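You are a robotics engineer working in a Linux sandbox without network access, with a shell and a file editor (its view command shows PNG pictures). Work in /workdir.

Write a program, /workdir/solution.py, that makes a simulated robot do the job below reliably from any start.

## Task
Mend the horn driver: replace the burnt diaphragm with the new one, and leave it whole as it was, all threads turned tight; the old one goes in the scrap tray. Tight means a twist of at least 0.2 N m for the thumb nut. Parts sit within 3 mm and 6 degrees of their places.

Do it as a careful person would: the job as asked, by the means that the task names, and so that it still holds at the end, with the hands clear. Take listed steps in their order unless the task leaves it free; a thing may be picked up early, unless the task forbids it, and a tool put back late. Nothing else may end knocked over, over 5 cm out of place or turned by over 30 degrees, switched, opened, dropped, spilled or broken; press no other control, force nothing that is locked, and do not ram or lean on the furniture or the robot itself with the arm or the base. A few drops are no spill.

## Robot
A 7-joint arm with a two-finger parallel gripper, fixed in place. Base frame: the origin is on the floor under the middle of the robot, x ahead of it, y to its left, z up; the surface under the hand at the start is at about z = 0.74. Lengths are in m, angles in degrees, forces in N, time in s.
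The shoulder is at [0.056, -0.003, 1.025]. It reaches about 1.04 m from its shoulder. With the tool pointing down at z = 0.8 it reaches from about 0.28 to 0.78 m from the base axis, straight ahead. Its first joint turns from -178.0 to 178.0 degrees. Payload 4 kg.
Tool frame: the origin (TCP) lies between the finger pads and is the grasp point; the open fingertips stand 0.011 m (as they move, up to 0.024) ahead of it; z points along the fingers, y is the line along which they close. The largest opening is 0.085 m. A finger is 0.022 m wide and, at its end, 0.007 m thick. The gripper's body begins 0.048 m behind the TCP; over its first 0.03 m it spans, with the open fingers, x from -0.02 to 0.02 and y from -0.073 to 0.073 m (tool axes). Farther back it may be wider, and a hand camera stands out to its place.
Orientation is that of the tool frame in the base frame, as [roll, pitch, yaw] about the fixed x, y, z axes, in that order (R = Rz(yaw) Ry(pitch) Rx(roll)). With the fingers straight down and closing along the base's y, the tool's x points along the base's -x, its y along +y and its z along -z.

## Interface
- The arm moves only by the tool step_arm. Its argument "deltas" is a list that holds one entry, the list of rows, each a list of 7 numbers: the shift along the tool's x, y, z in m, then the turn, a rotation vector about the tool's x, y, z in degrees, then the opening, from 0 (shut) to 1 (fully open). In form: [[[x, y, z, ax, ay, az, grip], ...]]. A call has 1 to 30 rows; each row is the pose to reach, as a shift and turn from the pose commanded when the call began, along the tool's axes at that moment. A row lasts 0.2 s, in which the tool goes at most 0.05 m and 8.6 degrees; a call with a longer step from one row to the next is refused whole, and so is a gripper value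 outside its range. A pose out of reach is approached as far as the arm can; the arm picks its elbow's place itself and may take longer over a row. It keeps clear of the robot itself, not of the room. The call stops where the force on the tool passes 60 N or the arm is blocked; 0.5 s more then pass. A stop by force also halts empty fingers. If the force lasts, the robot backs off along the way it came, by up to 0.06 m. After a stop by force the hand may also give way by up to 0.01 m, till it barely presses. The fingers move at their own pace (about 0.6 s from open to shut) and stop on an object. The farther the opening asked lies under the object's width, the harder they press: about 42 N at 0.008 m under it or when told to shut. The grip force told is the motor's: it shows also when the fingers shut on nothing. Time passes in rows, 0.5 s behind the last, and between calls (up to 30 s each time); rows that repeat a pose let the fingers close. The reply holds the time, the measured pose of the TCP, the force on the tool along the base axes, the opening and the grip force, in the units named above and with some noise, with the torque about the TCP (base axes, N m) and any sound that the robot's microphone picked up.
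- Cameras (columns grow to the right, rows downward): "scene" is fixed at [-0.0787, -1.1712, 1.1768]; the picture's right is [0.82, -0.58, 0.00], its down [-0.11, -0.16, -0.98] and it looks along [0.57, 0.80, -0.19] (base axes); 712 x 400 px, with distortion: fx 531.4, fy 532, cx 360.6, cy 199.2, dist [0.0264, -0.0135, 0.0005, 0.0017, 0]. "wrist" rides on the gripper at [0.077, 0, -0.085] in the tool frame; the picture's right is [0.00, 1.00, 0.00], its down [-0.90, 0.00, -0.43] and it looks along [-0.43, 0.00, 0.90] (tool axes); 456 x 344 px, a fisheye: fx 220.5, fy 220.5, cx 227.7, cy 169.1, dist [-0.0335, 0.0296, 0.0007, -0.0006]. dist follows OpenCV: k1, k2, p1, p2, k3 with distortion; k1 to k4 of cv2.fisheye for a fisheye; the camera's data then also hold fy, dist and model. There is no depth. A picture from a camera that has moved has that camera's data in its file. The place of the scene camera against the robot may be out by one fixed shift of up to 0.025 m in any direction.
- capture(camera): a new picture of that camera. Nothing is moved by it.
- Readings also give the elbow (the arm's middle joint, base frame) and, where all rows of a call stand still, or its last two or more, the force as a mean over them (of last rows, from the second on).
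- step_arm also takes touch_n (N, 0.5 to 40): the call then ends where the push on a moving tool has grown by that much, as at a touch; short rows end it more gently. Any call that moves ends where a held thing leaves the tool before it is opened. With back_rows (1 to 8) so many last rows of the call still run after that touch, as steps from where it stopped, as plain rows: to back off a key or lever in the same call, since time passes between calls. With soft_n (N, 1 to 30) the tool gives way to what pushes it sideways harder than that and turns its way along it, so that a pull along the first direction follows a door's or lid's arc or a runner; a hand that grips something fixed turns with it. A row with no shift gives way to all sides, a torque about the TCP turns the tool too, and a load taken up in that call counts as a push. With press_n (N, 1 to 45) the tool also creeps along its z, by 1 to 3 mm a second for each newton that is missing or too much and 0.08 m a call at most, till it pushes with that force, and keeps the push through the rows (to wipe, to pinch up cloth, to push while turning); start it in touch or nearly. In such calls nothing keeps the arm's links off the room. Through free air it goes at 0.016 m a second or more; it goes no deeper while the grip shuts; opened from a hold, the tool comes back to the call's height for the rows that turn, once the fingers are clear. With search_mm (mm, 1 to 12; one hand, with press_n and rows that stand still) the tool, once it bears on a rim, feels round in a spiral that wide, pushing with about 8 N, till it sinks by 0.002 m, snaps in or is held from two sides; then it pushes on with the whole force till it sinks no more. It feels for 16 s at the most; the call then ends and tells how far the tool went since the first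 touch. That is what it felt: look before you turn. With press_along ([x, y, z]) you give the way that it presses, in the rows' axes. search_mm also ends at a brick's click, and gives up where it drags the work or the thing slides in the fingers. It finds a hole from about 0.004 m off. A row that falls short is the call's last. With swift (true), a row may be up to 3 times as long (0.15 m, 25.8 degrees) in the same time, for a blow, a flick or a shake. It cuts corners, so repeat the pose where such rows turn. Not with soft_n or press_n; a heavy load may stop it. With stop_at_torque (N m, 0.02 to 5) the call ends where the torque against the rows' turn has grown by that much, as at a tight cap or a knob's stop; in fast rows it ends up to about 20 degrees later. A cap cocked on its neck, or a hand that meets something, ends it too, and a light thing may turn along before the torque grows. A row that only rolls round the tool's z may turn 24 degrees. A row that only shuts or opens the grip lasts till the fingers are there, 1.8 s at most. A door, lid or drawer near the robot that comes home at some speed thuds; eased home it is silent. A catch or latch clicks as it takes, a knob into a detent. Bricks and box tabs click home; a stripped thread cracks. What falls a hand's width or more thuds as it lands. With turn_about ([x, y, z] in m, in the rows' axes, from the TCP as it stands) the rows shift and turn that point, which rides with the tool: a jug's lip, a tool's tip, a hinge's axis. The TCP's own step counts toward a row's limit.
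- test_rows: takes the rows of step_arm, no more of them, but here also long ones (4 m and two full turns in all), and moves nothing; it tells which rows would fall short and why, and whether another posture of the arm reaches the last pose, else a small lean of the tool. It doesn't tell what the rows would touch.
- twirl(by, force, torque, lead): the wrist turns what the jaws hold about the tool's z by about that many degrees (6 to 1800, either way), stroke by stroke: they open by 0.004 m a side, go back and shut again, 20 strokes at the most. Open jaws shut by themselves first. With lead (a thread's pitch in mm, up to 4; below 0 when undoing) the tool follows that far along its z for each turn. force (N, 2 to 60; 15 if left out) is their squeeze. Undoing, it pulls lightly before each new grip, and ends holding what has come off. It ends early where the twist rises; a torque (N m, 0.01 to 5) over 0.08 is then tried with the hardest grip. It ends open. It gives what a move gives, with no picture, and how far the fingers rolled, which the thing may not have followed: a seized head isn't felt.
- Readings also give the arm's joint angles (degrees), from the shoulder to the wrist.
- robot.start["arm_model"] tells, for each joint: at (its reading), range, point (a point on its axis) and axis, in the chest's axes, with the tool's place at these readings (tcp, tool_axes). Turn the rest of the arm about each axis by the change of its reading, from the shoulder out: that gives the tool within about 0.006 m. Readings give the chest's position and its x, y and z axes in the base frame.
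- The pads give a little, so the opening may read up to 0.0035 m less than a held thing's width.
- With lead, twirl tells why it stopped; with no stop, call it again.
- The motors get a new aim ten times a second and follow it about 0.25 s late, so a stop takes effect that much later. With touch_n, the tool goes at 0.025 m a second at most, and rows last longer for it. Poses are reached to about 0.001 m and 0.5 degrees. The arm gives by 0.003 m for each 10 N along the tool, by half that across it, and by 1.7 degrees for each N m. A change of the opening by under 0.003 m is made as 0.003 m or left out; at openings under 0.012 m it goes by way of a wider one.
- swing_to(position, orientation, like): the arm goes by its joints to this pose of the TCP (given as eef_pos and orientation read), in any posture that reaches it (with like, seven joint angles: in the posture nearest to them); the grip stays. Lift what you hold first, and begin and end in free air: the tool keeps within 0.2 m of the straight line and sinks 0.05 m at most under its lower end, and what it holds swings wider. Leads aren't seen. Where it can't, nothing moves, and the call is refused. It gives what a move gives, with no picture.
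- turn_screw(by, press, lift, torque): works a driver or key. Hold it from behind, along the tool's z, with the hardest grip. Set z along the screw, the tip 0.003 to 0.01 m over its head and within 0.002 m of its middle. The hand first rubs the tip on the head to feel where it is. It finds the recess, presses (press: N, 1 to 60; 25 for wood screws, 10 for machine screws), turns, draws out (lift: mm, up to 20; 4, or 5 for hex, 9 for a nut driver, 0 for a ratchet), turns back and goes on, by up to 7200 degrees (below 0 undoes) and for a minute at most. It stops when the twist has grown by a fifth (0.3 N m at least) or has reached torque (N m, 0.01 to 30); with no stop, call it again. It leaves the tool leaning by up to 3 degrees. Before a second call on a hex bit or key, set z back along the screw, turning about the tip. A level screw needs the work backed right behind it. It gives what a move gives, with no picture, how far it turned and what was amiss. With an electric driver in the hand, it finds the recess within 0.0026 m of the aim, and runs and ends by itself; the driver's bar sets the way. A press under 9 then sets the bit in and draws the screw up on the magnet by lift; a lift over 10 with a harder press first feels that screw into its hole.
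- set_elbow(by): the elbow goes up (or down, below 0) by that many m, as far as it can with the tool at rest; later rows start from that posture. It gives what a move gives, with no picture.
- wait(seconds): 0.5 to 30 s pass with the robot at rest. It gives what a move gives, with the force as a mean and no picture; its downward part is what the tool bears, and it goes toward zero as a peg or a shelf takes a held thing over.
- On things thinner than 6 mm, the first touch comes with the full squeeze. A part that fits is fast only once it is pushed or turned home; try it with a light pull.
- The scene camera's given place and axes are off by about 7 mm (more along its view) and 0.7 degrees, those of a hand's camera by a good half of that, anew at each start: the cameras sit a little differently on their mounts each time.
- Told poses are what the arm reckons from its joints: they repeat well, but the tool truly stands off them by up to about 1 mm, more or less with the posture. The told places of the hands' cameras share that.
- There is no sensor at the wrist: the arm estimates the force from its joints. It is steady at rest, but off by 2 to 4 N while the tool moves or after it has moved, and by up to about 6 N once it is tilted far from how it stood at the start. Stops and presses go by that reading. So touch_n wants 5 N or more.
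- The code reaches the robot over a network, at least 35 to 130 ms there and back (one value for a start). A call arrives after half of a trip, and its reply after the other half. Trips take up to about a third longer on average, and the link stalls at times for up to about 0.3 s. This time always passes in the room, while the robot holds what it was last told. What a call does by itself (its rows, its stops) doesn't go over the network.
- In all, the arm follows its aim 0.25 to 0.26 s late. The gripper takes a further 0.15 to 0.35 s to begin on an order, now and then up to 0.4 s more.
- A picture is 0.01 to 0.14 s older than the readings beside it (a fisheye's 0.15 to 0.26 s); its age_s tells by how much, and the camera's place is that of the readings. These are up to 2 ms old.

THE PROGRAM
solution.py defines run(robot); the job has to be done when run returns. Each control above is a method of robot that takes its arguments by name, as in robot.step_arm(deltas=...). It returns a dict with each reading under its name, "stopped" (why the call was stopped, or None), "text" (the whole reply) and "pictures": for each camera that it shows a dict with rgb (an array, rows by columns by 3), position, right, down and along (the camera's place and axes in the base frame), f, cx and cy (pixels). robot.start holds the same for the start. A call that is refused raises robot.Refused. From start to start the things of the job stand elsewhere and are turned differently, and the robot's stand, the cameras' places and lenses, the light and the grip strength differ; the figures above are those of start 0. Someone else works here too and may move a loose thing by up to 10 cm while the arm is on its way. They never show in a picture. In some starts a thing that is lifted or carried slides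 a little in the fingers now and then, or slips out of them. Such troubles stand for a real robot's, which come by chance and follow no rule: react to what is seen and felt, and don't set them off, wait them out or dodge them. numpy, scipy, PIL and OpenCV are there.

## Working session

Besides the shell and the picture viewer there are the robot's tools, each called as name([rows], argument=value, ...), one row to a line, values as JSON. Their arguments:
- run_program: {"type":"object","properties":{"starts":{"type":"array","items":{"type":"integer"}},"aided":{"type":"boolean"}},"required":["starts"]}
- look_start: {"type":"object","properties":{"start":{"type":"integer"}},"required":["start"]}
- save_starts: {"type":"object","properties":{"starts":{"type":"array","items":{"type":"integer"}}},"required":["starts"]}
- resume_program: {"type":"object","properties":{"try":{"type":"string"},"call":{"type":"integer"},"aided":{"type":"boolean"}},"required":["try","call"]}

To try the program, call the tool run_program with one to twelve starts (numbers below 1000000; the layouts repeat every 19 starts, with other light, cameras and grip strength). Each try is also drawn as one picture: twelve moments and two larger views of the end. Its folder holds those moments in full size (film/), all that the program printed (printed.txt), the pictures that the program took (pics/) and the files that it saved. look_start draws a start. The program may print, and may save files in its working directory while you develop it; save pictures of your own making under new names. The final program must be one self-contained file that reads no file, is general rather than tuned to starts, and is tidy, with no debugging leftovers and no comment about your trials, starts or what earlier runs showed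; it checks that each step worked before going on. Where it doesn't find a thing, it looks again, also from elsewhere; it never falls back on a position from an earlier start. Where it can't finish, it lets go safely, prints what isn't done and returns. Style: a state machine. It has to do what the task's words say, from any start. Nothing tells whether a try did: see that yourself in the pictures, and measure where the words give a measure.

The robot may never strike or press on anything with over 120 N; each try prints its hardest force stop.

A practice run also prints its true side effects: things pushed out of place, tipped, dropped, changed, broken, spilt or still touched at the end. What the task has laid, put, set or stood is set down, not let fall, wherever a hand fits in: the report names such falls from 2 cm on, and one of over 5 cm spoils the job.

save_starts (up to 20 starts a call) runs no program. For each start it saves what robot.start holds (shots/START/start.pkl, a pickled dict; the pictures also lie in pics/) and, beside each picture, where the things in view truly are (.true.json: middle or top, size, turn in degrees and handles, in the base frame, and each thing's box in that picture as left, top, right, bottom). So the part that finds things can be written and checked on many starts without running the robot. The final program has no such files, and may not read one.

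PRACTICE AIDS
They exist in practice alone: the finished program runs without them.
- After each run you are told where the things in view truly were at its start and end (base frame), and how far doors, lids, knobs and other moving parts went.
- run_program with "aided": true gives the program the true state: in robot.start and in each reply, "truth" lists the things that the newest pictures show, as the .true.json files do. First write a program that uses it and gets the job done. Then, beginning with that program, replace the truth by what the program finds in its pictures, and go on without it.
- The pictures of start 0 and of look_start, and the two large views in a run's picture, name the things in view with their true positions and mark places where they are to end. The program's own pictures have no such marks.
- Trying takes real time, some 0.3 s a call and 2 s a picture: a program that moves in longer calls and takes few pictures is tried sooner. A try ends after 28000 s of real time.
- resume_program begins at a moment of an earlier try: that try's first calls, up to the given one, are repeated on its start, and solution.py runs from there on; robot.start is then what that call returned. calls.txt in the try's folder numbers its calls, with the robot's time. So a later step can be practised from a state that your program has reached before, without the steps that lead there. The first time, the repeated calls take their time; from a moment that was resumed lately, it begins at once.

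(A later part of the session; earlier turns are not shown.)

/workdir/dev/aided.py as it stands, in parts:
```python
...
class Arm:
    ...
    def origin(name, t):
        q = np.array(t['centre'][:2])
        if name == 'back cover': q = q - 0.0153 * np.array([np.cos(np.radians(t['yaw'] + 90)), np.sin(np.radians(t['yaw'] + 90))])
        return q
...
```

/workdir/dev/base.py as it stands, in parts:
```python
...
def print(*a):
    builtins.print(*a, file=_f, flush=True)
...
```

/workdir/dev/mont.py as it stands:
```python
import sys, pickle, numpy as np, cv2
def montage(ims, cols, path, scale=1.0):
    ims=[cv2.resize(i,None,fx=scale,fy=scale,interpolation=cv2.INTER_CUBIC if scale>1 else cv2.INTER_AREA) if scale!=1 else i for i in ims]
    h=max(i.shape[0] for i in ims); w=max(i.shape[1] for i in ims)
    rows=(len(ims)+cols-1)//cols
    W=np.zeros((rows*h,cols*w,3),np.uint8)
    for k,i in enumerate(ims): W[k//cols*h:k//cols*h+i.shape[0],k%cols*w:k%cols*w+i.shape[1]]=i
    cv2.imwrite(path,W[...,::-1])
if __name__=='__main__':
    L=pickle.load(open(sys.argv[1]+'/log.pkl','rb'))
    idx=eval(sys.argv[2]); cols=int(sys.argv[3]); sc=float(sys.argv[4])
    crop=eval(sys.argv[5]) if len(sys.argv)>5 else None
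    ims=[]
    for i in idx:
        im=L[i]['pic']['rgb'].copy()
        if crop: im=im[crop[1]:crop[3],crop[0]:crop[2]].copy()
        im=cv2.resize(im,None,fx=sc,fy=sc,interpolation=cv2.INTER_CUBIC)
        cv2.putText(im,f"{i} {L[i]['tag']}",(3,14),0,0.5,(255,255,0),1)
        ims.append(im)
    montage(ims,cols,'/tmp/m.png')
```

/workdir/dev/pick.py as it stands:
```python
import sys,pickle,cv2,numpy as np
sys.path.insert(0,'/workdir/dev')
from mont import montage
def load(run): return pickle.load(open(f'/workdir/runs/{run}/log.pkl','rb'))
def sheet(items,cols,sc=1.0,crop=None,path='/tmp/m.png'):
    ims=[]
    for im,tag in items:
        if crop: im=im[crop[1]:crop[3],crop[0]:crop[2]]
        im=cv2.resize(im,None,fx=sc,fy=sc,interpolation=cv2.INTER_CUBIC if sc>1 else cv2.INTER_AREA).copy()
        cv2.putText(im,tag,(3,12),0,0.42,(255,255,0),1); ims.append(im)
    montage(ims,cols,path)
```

View /tmp/m.png

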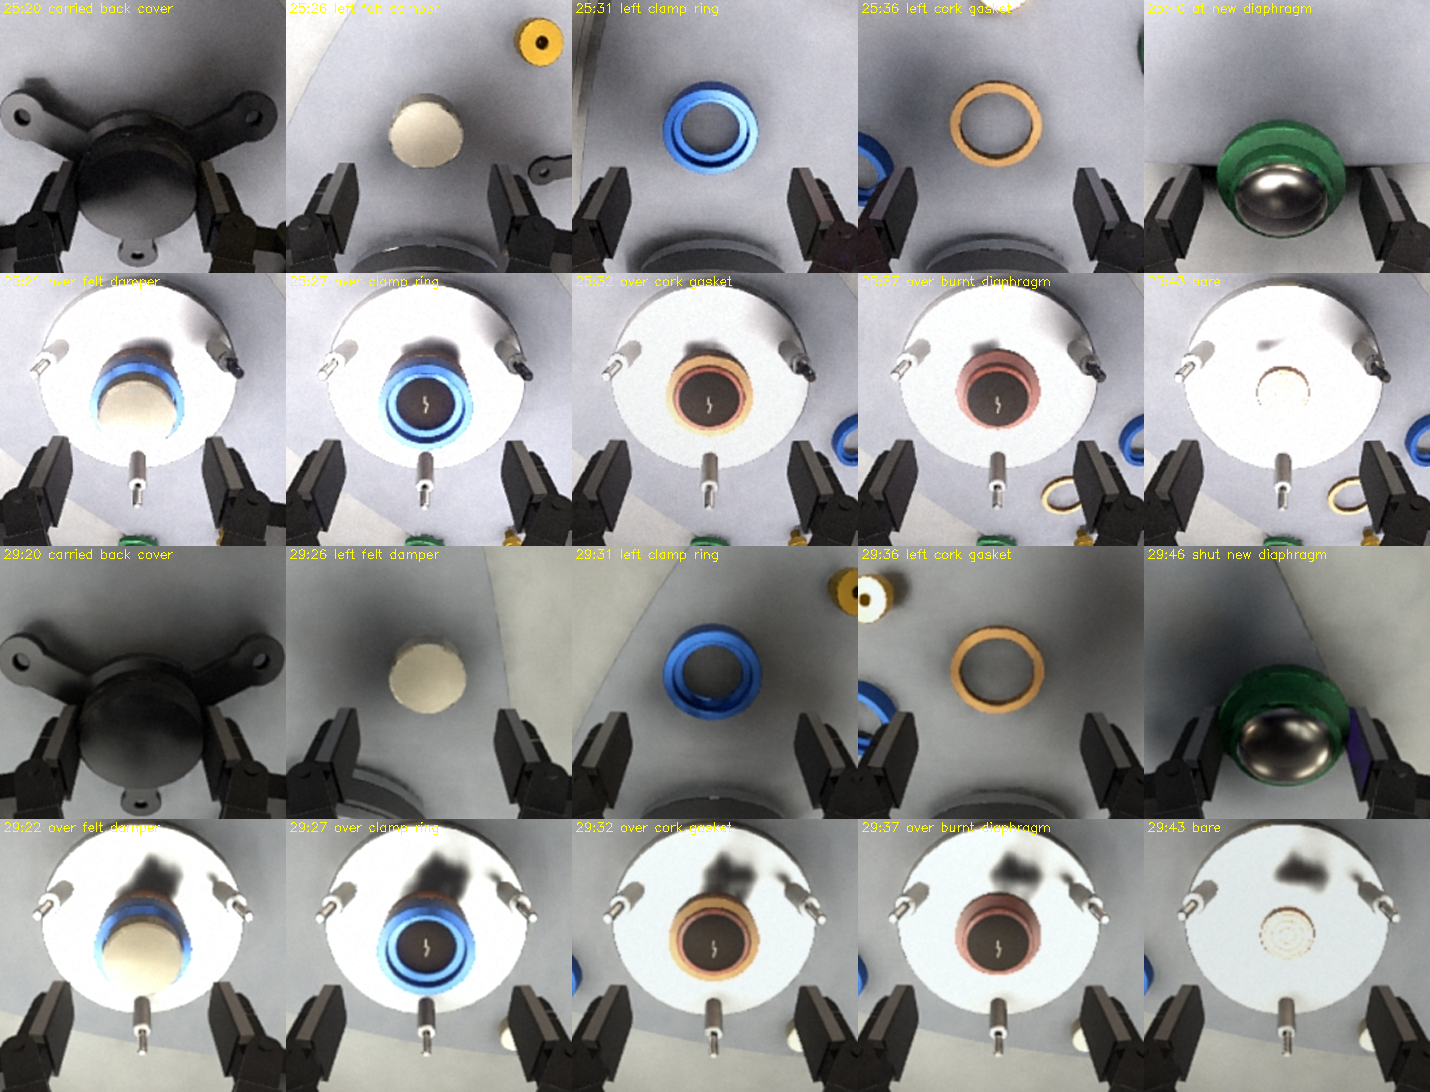

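```bash
mkdir -p /workdir/src && cd /workdir && cat > dev/handview.py <<'E'
import sys; sys.path.insert(0,'/workdir/dev')
from pick import *
from scipy.spatial.transform import Rotation as Rot
def tip(w): return 0.011 + 0.94 * (np.sqrt(57.15**2 - (w * 500 - 4.9)**2) - 43.0) / 1000
def proj(pic,P):
    Rm=np.array([pic['right'],pic['down'],pic['along']]); q=(P-np.array(pic['position']))@Rm.T
    K=np.array([[pic['f'],0,pic['cx']],[0,pic.get('fy',pic['f']),pic['cy']],[0,0,1]]); d=np.array(pic.get('dist',[0]*5),float)
    if pic.get('model')=='fisheye': return cv2.fisheye.projectPoints(q[None],np.zeros(3),np.zeros(3),K,d)[0][0]
    return cv2.projectPoints(q,np.zeros(3),np.zeros(3),K,d)[0][:,0]
def boxes(w):
    t=tip(w);h=w/2;B=[]
    for s in (1,-1):
        B+= [(-.011,.011,s*h,s*(h+.008),t-.020,t),(-.011,.011,s*h,s*(h+.015),t-.040,t-.020),(-.018,.018,s*max(h-.008,0),s*(h+.03),-.05,t-.040)]
    B+=[(-.02,.02,-.073,.073,-.078,-.048),(-.04,.04,-.045,.045,-.16,-.078),(-.048,.048,-.048,.048,-.33,-.16),(.03,.115,-.04,.04,-.145,-.072)]
    return B
def draw(im,pic,p,R,w,sc,o):
    for b in boxes(w):
        C=np.array([[b[i],b[2+j],b[4+k]] for i in (0,1) for j in (0,1) for k in (0,1)])
        for a in range(8):
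            for m in (1,2,4):
                if not a&m:
                    P=C[a]+np.linspace(0,1,8)[:,None]*(C[a|m]-C[a])
                    if pic.get('model')=='fisheye' and P[:,2].min()<-0.06: continue
                    uv=(proj(pic,p+P@R.T)-o+.5)*sc
                    cv2.polylines(im,[uv.astype(np.int32)],False,(0,255,0),1)
if __name__=='__main__':
    it=[]
    for run,tags in (('013_start25',('tray','end')),('013_start27',('tray','end')),('013_start19',('lost',)),('013_start37',('lost',))):
        for e in load(run):
            if e['cam']=='scene' and e['tag'] in tags:
                c=proj(e['pic'],(e['p']+[0,0,.08])[None])[0].astype(int); o=np.maximum(c-60,0)
                im=cv2.resize(e['pic']['rgb'][o[1]:o[1]+120,o[0]:o[0]+120],None,fx=3.5,fy=3.5,interpolation=cv2.INTER_CUBIC)
                im=(255*(im/255.)**.6).astype(np.uint8)
                draw(im,e['pic'],e['p'],e['R'],e['opening'],3.5,o); it.append((im,run))
    L=load('013_start25')
    for i in (22,7):
        e=L[i]; im=(255*(cv2.resize(e['pic']['rgb'][134:,18:438],None,fx=1,fy=1)/255.)**.6).astype(np.uint8); draw(im,e['pic'],e['p'],e['R'],e['opening'],1,np.array([18,134])); it.append((im,'w'))
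    it=it[:4]+[(np.vstack([it[-2][0],it[-1][0]]),'w'),it[4]]
    sheet(it,3)
E
python3 dev/handview.py
```

```text
(no output)
```

View /tmp/m.png

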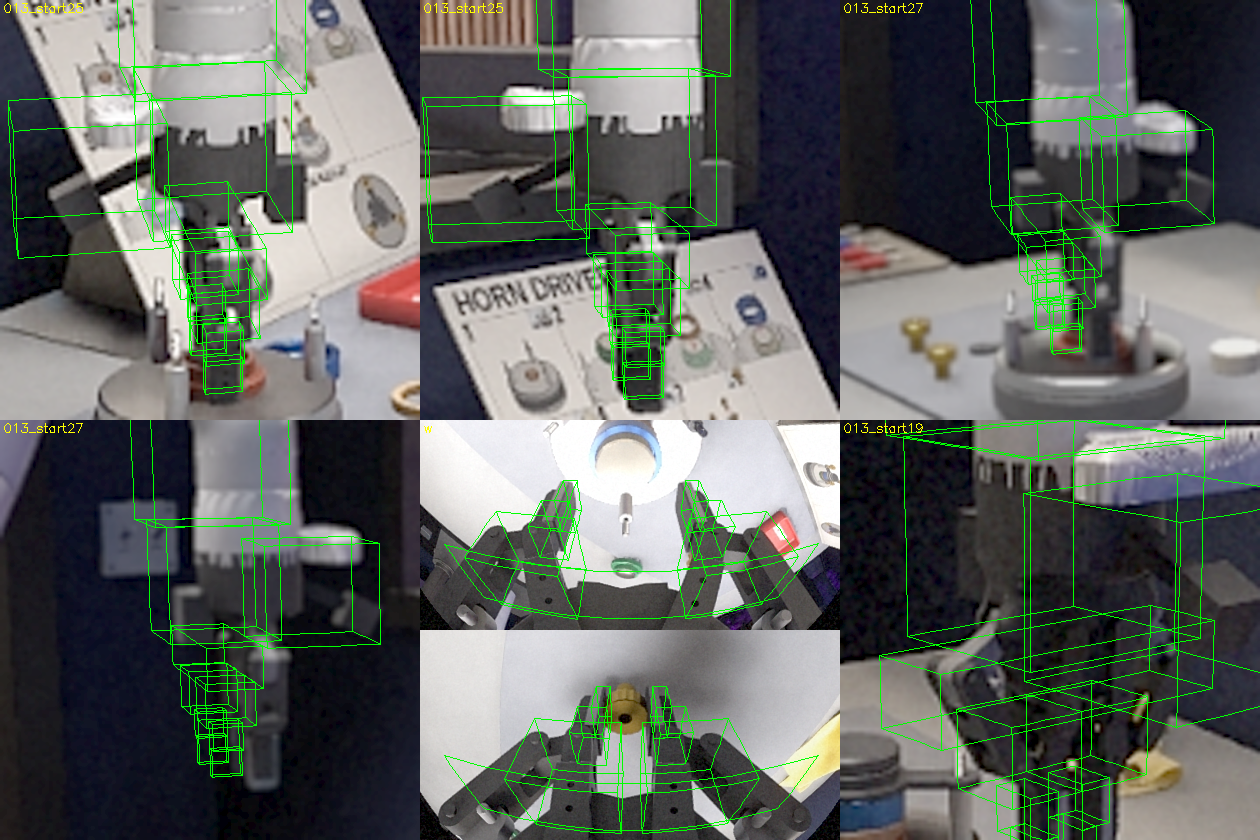

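```bash
cd /workdir && cat > src/a_geometry.py <<'E'
import itertools

import cv2
import numpy as np
from scipy.spatial.transform import Rotation

MM = 1e-3
UP = np.array([0.0, 0.0, 1.0])


# ---------------------------------------------------------------- geometry

def pose(place=(0, 0, 0), turn=(0, 0, 0)):
    """A 4 x 4 pose from a place and a rotation vector in degrees."""
    matrix = np.eye(4)
    matrix[:3, :3] = cv2.Rodrigues(np.radians(np.array(turn, float)))[0]
    matrix[:3, 3] = place
    return matrix


def nudged(frame, shift=(0, 0, 0), turn=(0, 0, 0)):
    """The frame shifted along, and turned about, the base axes through its own origin."""
    result = pose(turn=turn) @ frame
    result[:3, 3] = frame[:3, 3] + shift
    return result


def inverse(frame):
    return np.linalg.inv(frame)


def placed(frame, points):
    return np.asarray(points) @ frame[:3, :3].T + frame[:3, 3]


def turn_of(frame):
    return Rotation.from_matrix(frame[:3, :3]).as_rotvec(degrees=True)


def turn_between(start, end):
    """The shortest rotation vector that takes one unit vector to another."""
    axis = np.cross(start, end)
    sine, cosine = np.linalg.norm(axis), np.dot(start, end)
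    axis = axis / sine if sine > 1e-9 else np.array([1.0, 0, 0])
    return axis * np.degrees(np.arctan2(sine, cosine))


def tilt_of(frame):
    return np.degrees(np.arccos(np.clip(frame[2, 2], -1, 1)))


def bearing(vector):
    return np.degrees(np.arctan2(vector[1], vector[0]))


def heading(angle):
    return np.array([np.cos(np.radians(angle)), np.sin(np.radians(angle)), 0.0])


def wrap(angle, period=360):
    return (angle + period / 2) % period - period / 2


def apart(one, other):
    """The distance between two places, seen from above."""
    return np.hypot(one[0] - other[0], one[1] - other[1])


def unit(vectors):
    return vectors / np.maximum(np.linalg.norm(vectors, axis=-1, keepdims=True), 1e-12)


class Shape:
    """A solid made of upright tubes (x, y, bore radius, radius, bottom, top) and of boxes
    (turn about z, x from, x to, y from, y to, z from, z to), given in mm. Of the rounded
    tubes only the foot is a visible edge."""

    def __init__(self, tubes=(), boxes=(), rounded=(), spacing=1.5, edged=True):
        self.walls = np.array(tubes, float).reshape(-1, 6) * MM
        self.tubes = np.array([*tubes, *rounded], float).reshape(-1, 6) * MM
        self.boxes = [(pose(turn=UP * box[0])[:3, :3], np.array(box[1::2]) * MM, np.array(box[2::2]) * MM)
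                      for box in boxes]
        self.spacing = spacing * MM
        if edged:
            self.points, self.tangents = self.creases()

    def rims(self):
        """Every rim of a tube and long edge of a box, as points and their directions."""
        for index, (x, y, bore, radius, bottom, top) in enumerate(self.tubes):
            for r, z in itertools.product((bore, radius), (bottom, top) if index < len(self.walls) else (bottom,)):
                if r > 0:
                    angle = np.linspace(0, 2 * np.pi, max(16, int(2 * np.pi * r / self.spacing)), endpoint=False)
                    yield (np.c_[x + r * np.cos(angle), y + r * np.sin(angle), 0 * angle + z],
                           np.c_[-np.sin(angle), np.cos(angle), 0 * angle])
        for axes, low, high in self.boxes:
            x = np.arange(low[0] + self.spacing / 2, high[0], self.spacing)
            for y, z in itertools.product((low[1], high[1]), (low[2], high[2])):
                yield np.c_[x, 0 * x + y, 0 * x + z] @ axes.T, np.tile(axes[:, 0], (len(x), 1))

    def creases(self):
        """Those rims where the surface really bends, each once."""
        points, tangents = (np.vstack(group) for group in zip(*self.rims()))
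        across = np.cross(tangents, UP)
        filled = sum(self.distance(points + 0.2 * MM * (a * across + b * UP)) < 0 for a in (-1, 1) for b in (-1, 1))
        keep = np.intersect1d(np.flatnonzero(filled % 2), np.unique(points.round(5), axis=0, return_index=True)[1])
        return points[keep], tangents[keep]

    def edges(self, eye):
        """The creases and the outlines of the round walls, as seen from the eye."""
        points, tangents = [self.points], [self.tangents]
        for x, y, _, radius, bottom, top in self.walls:
            sight = eye[:2] - (x, y)
            if np.hypot(*sight) > radius * 1.05:
                z = np.arange(bottom + self.spacing, top - self.spacing / 2, self.spacing)
                for side in (-1, 1):
                    angle = np.arctan2(sight[1], sight[0]) + side * np.arccos(radius / np.hypot(*sight))
                    points.append(np.c_[0 * z + x + radius * np.cos(angle), 0 * z + y + radius * np.sin(angle), z])
                    tangents.append(np.tile(UP, (len(z), 1)))
        return np.vstack(points), np.vstack(tangents)

    def distance(self, points):
        """How far each point lies outside the solid (below 0: inside)."""
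        nearest = np.full(points.shape[:-1], np.inf)
        for x, y, bore, radius, bottom, top in self.tubes:
            r = np.hypot(points[..., 0] - x, points[..., 1] - y)
            across = np.maximum(r - radius, bore - r) if bore else r - radius
            along = np.maximum(points[..., 2] - top, bottom - points[..., 2])
            nearest = np.minimum(nearest, np.where((across > 0) & (along > 0), np.hypot(across, along),
                                                   np.maximum(across, along)))
        for axes, low, high in self.boxes:
            over = np.abs(points @ axes - (low + high) / 2) - (high - low) / 2
            nearest = np.minimum(nearest, np.linalg.norm(np.maximum(over, 0), axis=-1) + np.minimum(over.max(-1), 0))
        return nearest

    def hides(self, points, eye, slack=0.1 * MM):
        """Whether the solid, shrunk by the slack, lies between each point and the eye."""
        sight = eye - points + 1e-12
        hidden = np.zeros(len(points), bool)
        if len(self.tubes):
            x, y, bore, radius, bottom, top = self.tubes.T[..., None]
            ends = [(level - points[:, 2]) / sight[:, 2] for level in (bottom + slack, top - slack)]
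            first, last = np.maximum(np.minimum(*ends), 0), np.minimum(np.maximum(*ends), 1)
            dx, dy = points[:, 0] - x, points[:, 1] - y
            closest = -(dx * sight[:, 0] + dy * sight[:, 1]) / (sight[:, 0] ** 2 + sight[:, 1] ** 2)
            r_first, r_last, r_least = (np.hypot(dx + t * sight[:, 0], dy + t * sight[:, 1])
                                        for t in (first, last, np.clip(closest, first, last)))
            hidden |= ((first < last) & (r_least < radius - slack)
                       & (np.maximum(r_first, r_last) > bore + slack * (bore > 0))).any(0)
        for axes, low, high in self.boxes:
            ends = [(corner - points @ axes) / (sight @ axes) for corner in (low + slack, high - slack)]
            hidden |= np.maximum(np.minimum(*ends).max(1), 0) < np.minimum(np.maximum(*ends).min(1), 1)
        return hidden

    def skin(self, spacing):
        """Points all over the outside of the solid."""
        def spread(low, high):
            return np.linspace(low, high, int(np.ceil((high - low) / spacing)) + 1)

        points = []
        for x, y, _, radius, bottom, top in self.tubes:
            for z in spread(bottom, top):
                angle = spread(0, 2 * np.pi * radius)[1:] / radius
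                points.append(np.c_[x + radius * np.cos(angle), y + radius * np.sin(angle), 0 * angle + z])
        for axes, low, high in self.boxes:
            grid = np.array(list(itertools.product(*map(spread, low, high))))
            points.append(grid[(np.isclose(grid, low) | np.isclose(grid, high)).any(1)] @ axes.T)
        return np.vstack(points)


def fingertip(opening):
    """How far the fingertips stand ahead of the TCP at this opening."""
    return (11 + 0.94 * (np.sqrt(57.15 ** 2 - (opening / MM / 2 - 4.9) ** 2) - 43)) * MM


def finger_boxes(opening):
    tip, half = fingertip(opening) / MM, opening / MM / 2
    return [(side, *box) for side in (0, 180) for box in (
        (-11, 11, half, half + 7.5, tip - 19, tip), (-11, 11, half, half + 15, tip - 40, tip - 19),
        (-19, 19, max(half - 10, 0), half + 30, -50, tip - 40), (-20, 20, 0, 73, -78, -48))]


def hand_shape(opening):
    """The fingers, the gripper's body, the cameras and the wrist, in the tool frame."""
    return Shape([(0, 0, 0, 40, -150, -72), (0, 0, 0, 48, -350, -150)],
                 finger_boxes(opening) + [(0, 30, 102, -18, 18, -115, -73), (0, 30, 82, -47, 47, -165, -133),
                                          (0, -54, -30, -20, 20, -115, -73)], edged=False)
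E
cat > src/c_vision.py <<'E'


# ---------------------------------------------------------------- seeing

class View:
    """One picture of the wrist camera, with the tool's pose and opening when it was taken."""

    def __init__(self, picture, mount, opening):
        self.rgb = picture['rgb']
        self.told = camera_pose(picture)
        self.tool = self.told @ inverse(mount)
        self.camera = self.told
        self.focal = np.array([picture['f'], picture.get('fy', picture['f'])])
        self.middle = np.array([picture['cx'], picture['cy']])
        self.lens = np.array(picture['dist'][:4])
        self.fingers = Shape(boxes=finger_boxes(opening), edged=False)
        fine = cv2.resize(self.rgb.astype(np.float32), None, fx=2, fy=2, interpolation=cv2.INTER_CUBIC)
        fine = cv2.GaussianBlur(fine, (0, 0), 0.8)
        level = cv2.GaussianBlur(fine.mean(2), (0, 0), 5)[..., None] + 25
        dx, dy = (cv2.Sobel(fine, cv2.CV_32F, *order, scale=0.25) / level for order in ((1, 0), (0, 1)))
        self.slopes = np.dstack([(dx * dx).mean(2), (dx * dy).mean(2), (dy * dy).mean(2)])

    @property
    def eye(self):
        return self.camera[:3, 3]

    def pixels(self, points, camera=None):
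        local = placed(inverse(self.camera if camera is None else camera), points)
        r = np.maximum(np.hypot(local[..., 0], local[..., 1]), 1e-9)
        angle = np.minimum(np.arctan2(r, local[..., 2]), 1.6)
        bent = angle * (1 + np.polyval([*self.lens[::-1], 0], angle ** 2))
        return local[..., :2] * (bent / r)[..., None] * self.focal + self.middle

    def rays(self, pixels):
        flat = (np.asarray(pixels, float) - self.middle) / self.focal
        bent = np.maximum(np.linalg.norm(flat, axis=-1, keepdims=True), 1e-9)
        angle = bent
        for _ in range(8):
            angle = bent / (1 + np.polyval([*self.lens[::-1], 0], angle ** 2))
        return np.concatenate([flat / bent * np.sin(angle), np.cos(angle)], -1) @ self.camera[:3, :3].T

    def shows(self, points, bodies=()):
        """Whether each point is in the picture and hidden by neither fingers nor bodies."""
        pixels = self.pixels(points)
        seen = ((pixels > 4) & (pixels < np.array(self.rgb.shape[1::-1]) - 5)).all(1)
        seen &= np.linalg.norm((pixels - self.middle) / self.focal, axis=1) < 1.02
        for shape, frame, slack in [(self.fingers, self.tool, -0.7 * MM), *((*body, 0.1 * MM) for body in bodies)]:
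            back = inverse(frame)
            seen[seen] = ~shape.hides(placed(back, points[seen]), placed(back, self.eye), slack)
        return seen

    def contrast(self, pixels, normals):
        """The relative change of colour across an edge with this normal, less that along it."""
        xx, xy, yy = np.moveaxis(sample(self.slopes, 2 * pixels + 0.5), -1, 0)
        across = xx * normals[..., 0] ** 2 + 2 * xy * normals[..., 0] * normals[..., 1] + yy * normals[..., 1] ** 2
        return np.sqrt(np.maximum(2 * across - xx - yy, 0))

    def edge_offsets(self, pixels, normals, reach):
        """How far off along each normal the nearest clear edge lies, and how clear it is (0 to 1)."""
        steps = np.arange(-reach - 0.5, reach + 0.6, 0.25)
        profile = self.contrast(pixels[:, None] + steps[:, None] * normals[:, None], normals[:, None])
        profile = cv2.GaussianBlur(profile, (5, 1), 1.0)
        before, here, after = profile[:, :-2], profile[:, 1:-1], profile[:, 2:]
        merit = ((here > before) & (here >= after)) * np.sqrt(here) * np.exp(-(steps[1:-1] / reach) ** 2)
        best = np.arange(len(pixels)), merit.argmax(1)
        between = (after - before)[best] / np.maximum(2 * (2 * here - before - after)[best], 1e-9)
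        return steps[1:-1][best[1]] + 0.25 * np.clip(between, -0.5, 0.5), clearness(here[best]) * (merit[best] > 0)


def camera_pose(picture):
    frame = pose(picture['position'])
    frame[:3, :3] = Rotation.from_matrix(np.array([picture[k] for k in ('right', 'down', 'along')]).T).as_matrix()
    return frame


def sample(image, pixels):
    """The image's values at these pixels, interpolated."""
    flat = pixels.reshape(-1, 2).astype(np.float32)
    grid = np.pad(flat, ((0, 256 - len(flat) % 256), (0, 0))).reshape(-1, 256, 2)
    values = cv2.remap(image, grid, None, cv2.INTER_LINEAR)
    return values.reshape(-1, *image.shape[2:])[:len(flat)].reshape(*pixels.shape[:-1], *image.shape[2:])


def clearness(contrast):
    return contrast ** 2 / (contrast ** 2 + 0.035 ** 2)


def visible_edges(view, bodies, others=()):
    """The edge points of the bodies (shape, pose) that the view should show: for each, its
    body's index, its place on that body, its pixel and the edge's normal there."""
    owners, points, world, ahead = [], [], [], []
    for index, (shape, frame) in enumerate(bodies):
        own, tangents = shape.edges(placed(inverse(frame), view.eye))
        owners.append(np.full(len(own), index))
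        points.append(own)
        world.append(placed(frame, own))
        ahead.append(placed(frame, own + tangents * 0.1 * MM))
    owners, points, world, ahead = map(np.concatenate, (owners, points, world, ahead))
    seen = view.shows(world, [*bodies, *others])
    pixels = view.pixels(world[seen])
    along = unit(view.pixels(ahead[seen]) - pixels)
    return owners[seen], points[seen], pixels, along[:, ::-1] * (1, -1)


def edge_slopes(view, scene, values, owners, points, normals):
    """By how many pixels each edge point moves along its normal for a unit of each value."""
    def project(trial):
        bodies, correction = scene(trial)
        frames = np.array([frame for _, frame in bodies])[owners]
        world = np.einsum('nij,nj->ni', frames[:, :3, :3], points) + frames[:, :3, 3]
        return view.pixels(world, None if correction is None else view.told @ correction)

    now = project(values)
    return np.stack([((project(values + step) - now) * normals).sum(1) for step in np.eye(len(values)) * 0.01], 1) * 100


def adjust(views, scene, spreads, others=(), reaches=(4, 3, 2, 1.5, 1.5), values=None):
    """Fits the values (mm or degrees, expected within their spreads of 0) for which the edges of
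    scene(values) = (bodies, camera correction or None) lie on the edges of the views."""
    spreads = np.array(spreads, float)
    values = np.zeros(len(spreads)) if values is None else np.array(values, float)
    for reach in reaches:
        bodies, correction = scene(values)
        found = []
        for view in views:
            if correction is not None:
                view.camera = view.told @ correction
            owners, points, pixels, normals = visible_edges(view, bodies, others)
            if len(pixels):
                found.append((edge_slopes(view, scene, values, owners, points, normals),
                              *view.edge_offsets(pixels, normals, reach)))
        if not found:
            break
        slopes, offsets, clear = map(np.concatenate, zip(*found))
        step = np.zeros(len(values))
        for width in (reach, reach / 2, reach / 3, reach / 3):
            weights = clear / (1 + ((offsets - slopes @ step) / width) ** 2) ** 2
            step = np.linalg.solve((slopes.T * weights) @ slopes + np.diag(spreads ** -2),
                                   (slopes.T * weights) @ offsets - values / spreads ** 2)
        values = values + step
    return values


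def support(views, bodies, others=()):
    """The share of the bodies' edges that the views confirm (0 to 1)."""
    marks = [np.zeros(10)]
    for view in views:
        _, _, pixels, normals = visible_edges(view, bodies, others)
        if len(pixels):
            offsets, clear = view.edge_offsets(pixels, normals, 1.5)
            marks.append(clear * np.exp(-(offsets / 1.0) ** 2))
    return np.concatenate(marks).mean()
E
cat > src/b_parts.py <<'E'


THIRDS = (0, 120, 240)
STUDS = [60 * heading(angle)[:2] for angle in THIRDS]
MAGNET = Shape([(0, 0, 0, 76, -56, 0)] + [(*at, 0, 6, 0, 35) for at in STUDS] + [(*at, 0, 3, 35, 55) for at in STUDS], spacing=2)
NUT = Shape([(0, 0, 3.4, 7, 0, 18), (0, 0, 3.4, 12.7, 18, 28)], spacing=1)
COVER = Shape([(0, 0, 0, 27, 0, 24)] + [(*at, 3.5, 11, 0, 6) for at in STUDS], [(a, 20, 54, -7.5, 7.5, 0, 6) for a in THIRDS])
FELT = Shape([(0, 0, 0, 22, 0, 19.5)])
RING = Shape([(0, 0, 23.5, 28.75, 0, 17), (0, 0, 18, 23.5, 6, 10)])
GASKET = Shape([(0, 0, 23.5, 28.75, 0, 8)])
DIA = Shape([(0, 0, 19, 28.75, 0, 9), (0, 0, 0, 22, 9, 19)], rounded=[(0, 0, 0, 18, 19, 22)])
E
cat > dev/lab.py <<'E'
import sys,pickle,time,os; sys.path.insert(0,'/workdir/dev')
from pick import *
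for _f in sorted(os.listdir('/workdir/src')):
    if _f[0] in 'abcdef' and _f.endswith('.py'): exec(compile(open('/workdir/src/'+_f).read(),_f,'exec'))
np.set_printoptions(precision=2,suppress=True,linewidth=170)
MOUNT=None
def mount_of(L):
    ms=[]
    for e in L:
        if e['cam']=='wrist':
            T=np.eye(4);T[:3,:3]=e['R'];T[:3,3]=e['p']; ms.append(inverse(T)@camera_pose(e['pic']))
    M=pose(np.median([m[:3,3] for m in ms],0)); M[:3,:3]=Rotation.from_matrix([m[:3,:3] for m in ms]).mean().as_matrix(); return M
def mkview(e,M,corr=np.eye(4)):
    v=View(e['pic'],M,e['opening']); v.camera=v.told@corr; v.e=e; return v
def overlay(v,bodies,others=(),sc=4,half=50,c=None):
    _,_,px,n=visible_edges(v,bodies,others)
    if c is None: c=(px.min(0)+px.max(0))/2 if len(px) else np.array([228,172])
    o=np.clip(np.round(c).astype(int)-half,0,np.array([456,344])-2*half)
    im=cv2.resize(v.rgb[o[1]:o[1]+2*half,o[0]:o[0]+2*half],None,fx=sc,fy=sc,interpolation=cv2.INTER_CUBIC).copy()
    for u in (px-o+.5)*sc-.5: 
        x,y=np.round(u).astype(int)
        if 0<=x<im.shape[1]-1 and 0<=y<im.shape[0]-1: im[y:y+2,x:x+2]=(255,0,255)
    return im
def things(e,name): return [t for t in e['truth'] if t['name']==name and 'centre' in t]
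def true_driver(e):
    m=things(e,'driver magnet')[0]; return pose([*m['centre'][:2],0.804],UP*(m['yaw']+90))
E
cat > dev/t1.py <<'E'
from lab import *
res={}; it=[]
for s in (19,20,23,24,25,27,29,33,35,36,37):
    L=load(f'013_start{s}'); M=mount_of(L); t0=time.time()
    V=[mkview(e,M) for e in L[1:6]]; D0=true_driver(L[1])
    def scene(x):
        D=nudged(D0,[x[0]*MM,x[1]*MM,0],UP*x[2])
        return [(MAGNET,D),(COVER,D@pose([0,0,.035]))]+[(NUT,D@pose([*(a*MM),.041])) for a in STUDS], pose(x[3:6]*MM,x[6:9])
    oth=[(Shape([(0,0,0,28.75,0,34)]),D0)]
    x=adjust(V,scene,[5,5,3,4,4,4,.6,.6,.6],oth,(8,8,6,5,4,3,2,1.5,1.5,1.5))
    print(s,x,round(support(V,scene(x)[0],oth),2),M[:3,3]*1000,round(time.time()-t0,1)); res[s]=x
    if s in(25,29): it+=[(overlay(v,scene(x)[0],oth,3,78),str(s)) for v in V[1:4]]
sheet(it,3); pickle.dump(res,open('/tmp/cal.pkl','wb'))
E
cd dev && python3 t1.py
```

```text
19 [ 0.26  0.16  0.08  0.33 -2.17 -0.81 -0.23  0.07  0.1 ] 0.52 [ 77.01  -0.06 -85.47] 1.7
20 [-0.34  0.    0.67 -0.54 -1.68  5.03  0.31 -0.55 -0.35] 0.54 [ 76.84   0.06 -85.67] 1.7
23 [ 0.59 -0.89  0.47 -2.69  0.36  3.82 -0.2   0.95  0.31] 0.5 [ 76.88   0.02 -85.6 ] 1.6
24 [ 0.24  0.64  0.71  3.08  0.7  -4.69  0.1   0.12 -0.51] 0.51 [ 76.85  -0.01 -85.7 ] 1.7
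25 [ 0.41  0.02 -0.92  3.27  1.56 -3.69  0.04 -0.08  0.1 ] 0.51 [ 76.79  -0.03 -85.87] 1.7
27 [-0.32  0.42 -0.09  0.23 -0.82 -6.98 -0.17  0.08 -0.45] 0.56 [ 76.76   0.06 -85.9 ] 1.6
29 [-0.04 -0.19 -0.93  1.39  3.59  1.16  0.38 -0.05  0.49] 0.5 [ 76.84   0.06 -85.88] 2.0
33 [-0.15  0.2   1.32 -0.45 -0.12 -4.44 -0.01  0.86 -0.79] 0.51 [ 76.7    0.05 -85.83] 1.7
35 [ 0.33  0.82 -0.61  4.7  -0.56 -2.65 -0.37  0.15  0.23] 0.52 [ 76.73  -0.01 -85.83] 1.9
36 [ 0.    0.09 -0.34  4.91  0.79 -6.44 -0.13 -0.22  0.03] 0.5 [ 76.85  -0.06 -86.  ] 1.7
37 [ 0.21  0.66  0.93 -0.71 -1.89  0.64 -0.28  0.6  -0.89] 0.53 [ 77.    -0.   -85.93] 1.7
```

View /tmp/m.png

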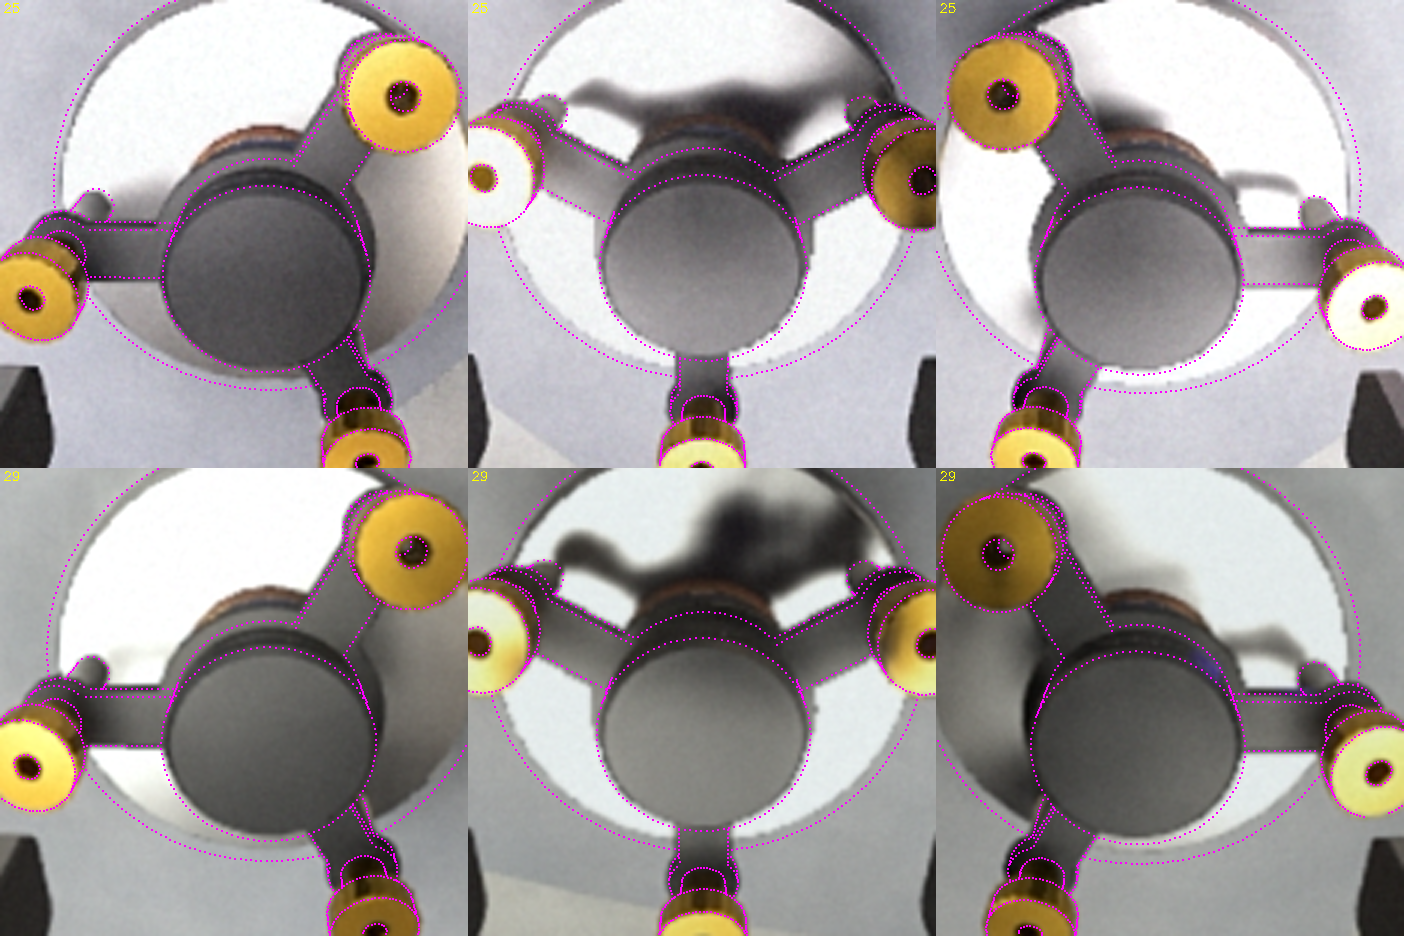

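```bash
cd /workdir/dev && cat > t2.py <<'E'
from lab import *
cal=pickle.load(open('/tmp/cal.pkl','rb'))
G={'magnet':(np.arange(0,82,.5),np.arange(-58,14,.5)),'pillar':(np.arange(0,14,.25),np.arange(20,58,.25)),'cover':(np.arange(14,40,.25),np.arange(-3,28,.25)),'eye':(np.arange(0,15,.25),np.arange(-4,12,.25)),'nut':(np.arange(0,16,.25),np.arange(-3,32,.25)),
   'ring':(np.arange(12,32,.25),np.arange(-3,22,.25)),'gasket':(np.arange(16,32,.25),np.arange(-3,12,.25)),'felt':(np.arange(14,28,.25),np.arange(-3,25,.25)),'dia':(np.arange(10,32,.25),np.arange(-3,28,.25)),'burnt':(np.arange(10,32,.25),np.arange(-3,28,.25))}
acc={k:np.zeros((len(g[1]),len(g[0]))) for k,g in G.items()}; cnt={k:0 for k in G}
def add(k,v,T):
    r,z=G[k]; a=np.linspace(0,2*np.pi,40,endpoint=False)+np.random.rand()
    def P(a): return np.stack(np.broadcast_arrays(r[None,:,None]*np.cos(a),r[None,:,None]*np.sin(a),z[:,None,None]),-1)*MM
    u=v.pixels(placed(T,P(a))); t=unit(v.pixels(placed(T,P(a+.01)))-u)
    c=v.contrast(u,t[...,::-1]*(1,-1)); acc[k]+=(c/(c+.12)).mean(-1); cnt[k]+=1
for s in (20,23,24,25,27,29,35,36):
    L=load(f'013_start{s}'); M=mount_of(L); x=cal[s]; C=pose(x[3:6]*MM,x[6:9]); D=nudged(true_driver(L[1]),[x[0]*MM,x[1]*MM,0],UP*x[2])
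    for i,e in enumerate(L):
        if e['cam']!='wrist': continue
        tag=e['tag']
        if not (tag in('cal','bare','over nut','left thumb nut') or tag.startswith(('left','over'))): continue
        v=mkview(e,M,C)
        if i<38 and tag in('cal','over nut'):
            add('magnet',v,D); add('cover',v,D@pose([0,0,.035]))
            if i<6:
                for a in STUDS: add('nut',v,D@pose([*(a*MM),.041]))
        if tag=='bare' or (i<40 and tag.startswith('over') and tag.split()[-1] in('damper','ring','gasket','diaphragm') and apart(e['p'],D[:3,3])<.01):
            if tag=='bare': add('magnet',v,D)
            for a in STUDS: add('pillar',v,D@pose([*(a*MM),0]))
            if 'burnt' in tag: add('burnt',v,D)
        for k,name,sh in (('ring','clamp ring',RING),('gasket','cork gasket',GASKET),('felt','felt damper',FELT),('dia','new diaphragm',DIA),('nut','thumb nut',NUT),('cover','back cover',COVER)):
            for t in things(e,name):
                if t['tilt']>1 or t['foot_top_z'][0]>.76: continue
                q=np.array([*t['centre'][:2],.748]); T=pose(q,UP*(t['yaw']+90))
                if k=='cover': T=T@pose([-.0153,0,0])
                if np.linalg.norm(q-v.eye)>.24 or not v.shows(q[None]+[0,0,.02])[0]: continue
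                sc=lambda y:([(sh,nudged(T,[y[0]*MM,y[1]*MM,0],UP*y[2]))],None)
                y=adjust([v],sc,[.4,.4,.3 if k=='cover' else 1e-3],(),(2,1.5)); T=sc(y)[0][0][1]; add(k,v,T)
                if k=='cover':
                    for a in STUDS: add('eye',v,T@pose([*(a*MM),0]))
print(cnt); pickle.dump((G,acc,cnt),open('/tmp/acc.pkl','wb'))
from scipy.ndimage import maximum_filter
ims=[]
for k,(r,z) in G.items():
    A=acc[k]/cnt[k]; pk=np.argwhere((A==maximum_filter(A,9))&(A>A.min()+.25*(A.max()-A.min())))
    print(k,[(float(r[j]),float(z[i]),round(float(A[i,j]),2)) for i,j in sorted(pk.tolist(),key=lambda p:-A[p[0],p[1]])[:9]])
    im=cv2.applyColorMap((255*(A-A.min())/(A.max()-A.min()))[::-1].astype(np.uint8),cv2.COLORMAP_TURBO)[...,::-1]
    f=min(270/im.shape[1],330/im.shape[0]); ims.append((cv2.resize(im,None,fx=f,fy=f),f'{k} r{r[0]}-{r[-1]:.0f} z{z[0]}-{z[-1]:.0f}'))
sheet(ims,5)
E
time python3 t2.py
```

```text
{'magnet': 64, 'pillar': 117, 'cover': 74, 'eye': 54, 'nut': 224, 'ring': 25, 'gasket': 23, 'felt': 22, 'dia': 12, 'burnt': 7}
magnet [(71.5, 0.0, 0.42), (75.5, -7.5, 0.31), (29.0, 3.0, 0.21), (0.5, -45.5, 0.19), (72.0, -24.0, 0.18), (3.0, -35.5, 0.18), (1.5, -39.0, 0.17), (76.0, -48.5, 0.17), (72.0, -57.5, 0.17)]
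pillar [(2.75, 36.0, 0.42), (2.0, 56.25, 0.36), (6.0, 35.0, 0.35), (0.25, 29.0, 0.27), (3.0, 41.0, 0.25), (6.5, 21.0, 0.24), (2.75, 48.25, 0.24), (0.25, 22.25, 0.17), (7.25, 46.25, 0.12)]
cover [(25.0, 25.5, 0.46), (26.75, 23.0, 0.46), (32.0, 7.0, 0.31), (27.5, 9.75, 0.29), (20.75, 2.75, 0.15), (18.5, -2.75, 0.15)]
eye [(4.0, 7.5, 0.57), (12.75, 5.5, 0.38), (0.25, 11.0, 0.33), (8.0, -3.0, 0.27), (11.0, -1.0, 0.25), (0.25, -2.75, 0.15)]
nut [(3.25, 28.25, 0.72), (12.5, 28.25, 0.54), (13.5, 19.5, 0.32), (0.25, 24.0, 0.3), (12.25, -2.25, 0.25), (6.0, -1.0, 0.25), (9.0, 5.25, 0.23), (5.75, 9.25, 0.19)]
ring [(18.5, 9.75, 0.61), (28.75, 17.25, 0.56), (28.75, 0.5, 0.53), (23.75, 16.5, 0.52), (21.75, 19.5, 0.5), (22.75, 10.75, 0.49), (25.75, 6.5, 0.49), (26.75, 11.5, 0.48), (20.0, 15.25, 0.48)]
gasket [(23.25, 7.75, 0.63), (29.0, 8.0, 0.53), (22.25, 3.0, 0.51), (26.0, -3.0, 0.46), (28.25, -2.25, 0.46), (27.25, -0.5, 0.45), (20.5, -2.75, 0.25)]
felt [(22.25, 19.5, 0.5), (22.75, 5.0, 0.18), (27.75, 10.0, 0.18), (14.75, -3.0, 0.16)]
dia [(19.0, 19.25, 0.5), (20.5, 16.0, 0.48), (16.5, 23.0, 0.46), (22.25, 11.0, 0.45), (29.0, 9.5, 0.45), (14.5, 20.0, 0.43), (29.75, 5.25, 0.39), (17.5, 3.75, 0.35), (12.25, 11.0, 0.35)]
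burnt [(19.5, 19.5, 0.64), (21.0, 15.75, 0.57), (29.0, 3.0, 0.53), (29.5, 6.0, 0.53), (22.75, 12.25, 0.49), (24.0, 17.25, 0.41), (16.5, 8.5, 0.28), (13.25, -0.75, 0.26), (14.5, 3.0, 0.25)]
real	2m4.890s
user	2m0.047s
sys	0m5.006s
```

View /tmp/m.png

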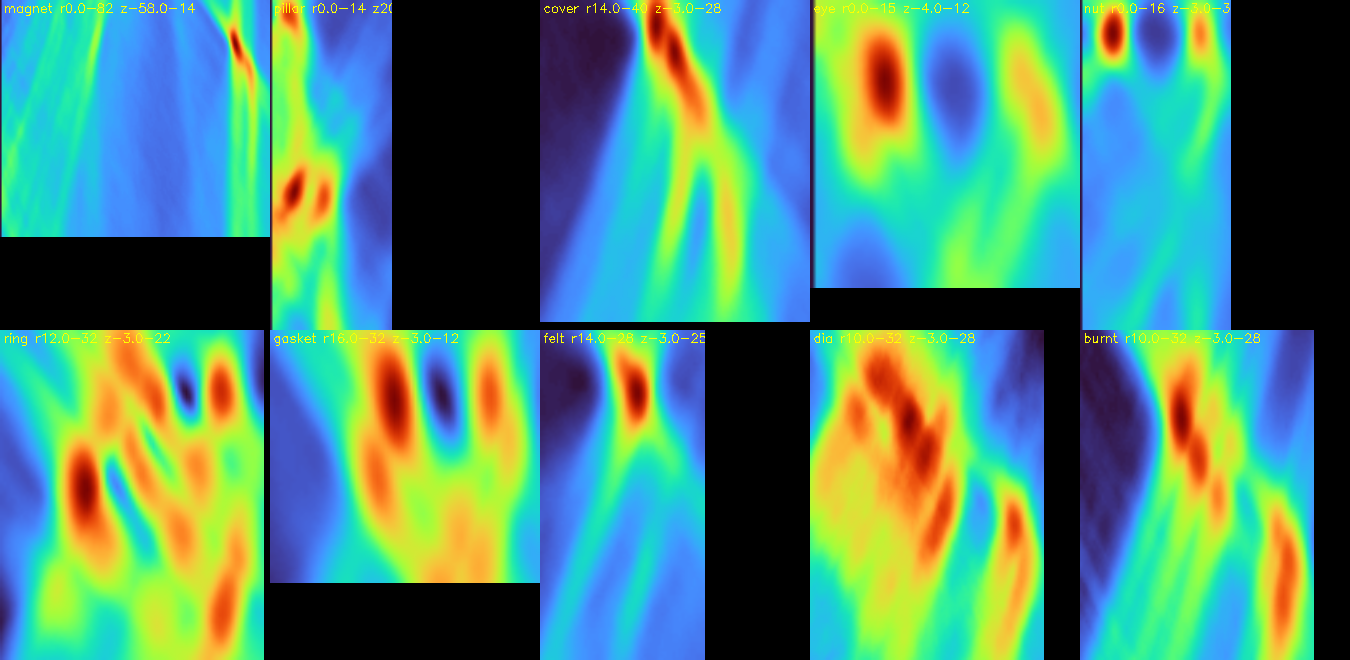

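```bash
cd /workdir/dev && python3 - <<'E'
from lab import *
it=[]
def g(im): return (255*(im/255.)**.7).astype(np.uint8)
L=load('013_start35')
for i in (38,41,48,60,58,20): 
    e=L[i]; it.append((g(e['pic']['rgb'][145:265,168:288]),f"{i} {e['tag']}"))
sheet(it,3,3.7)
E
```

```text
(no output)
```

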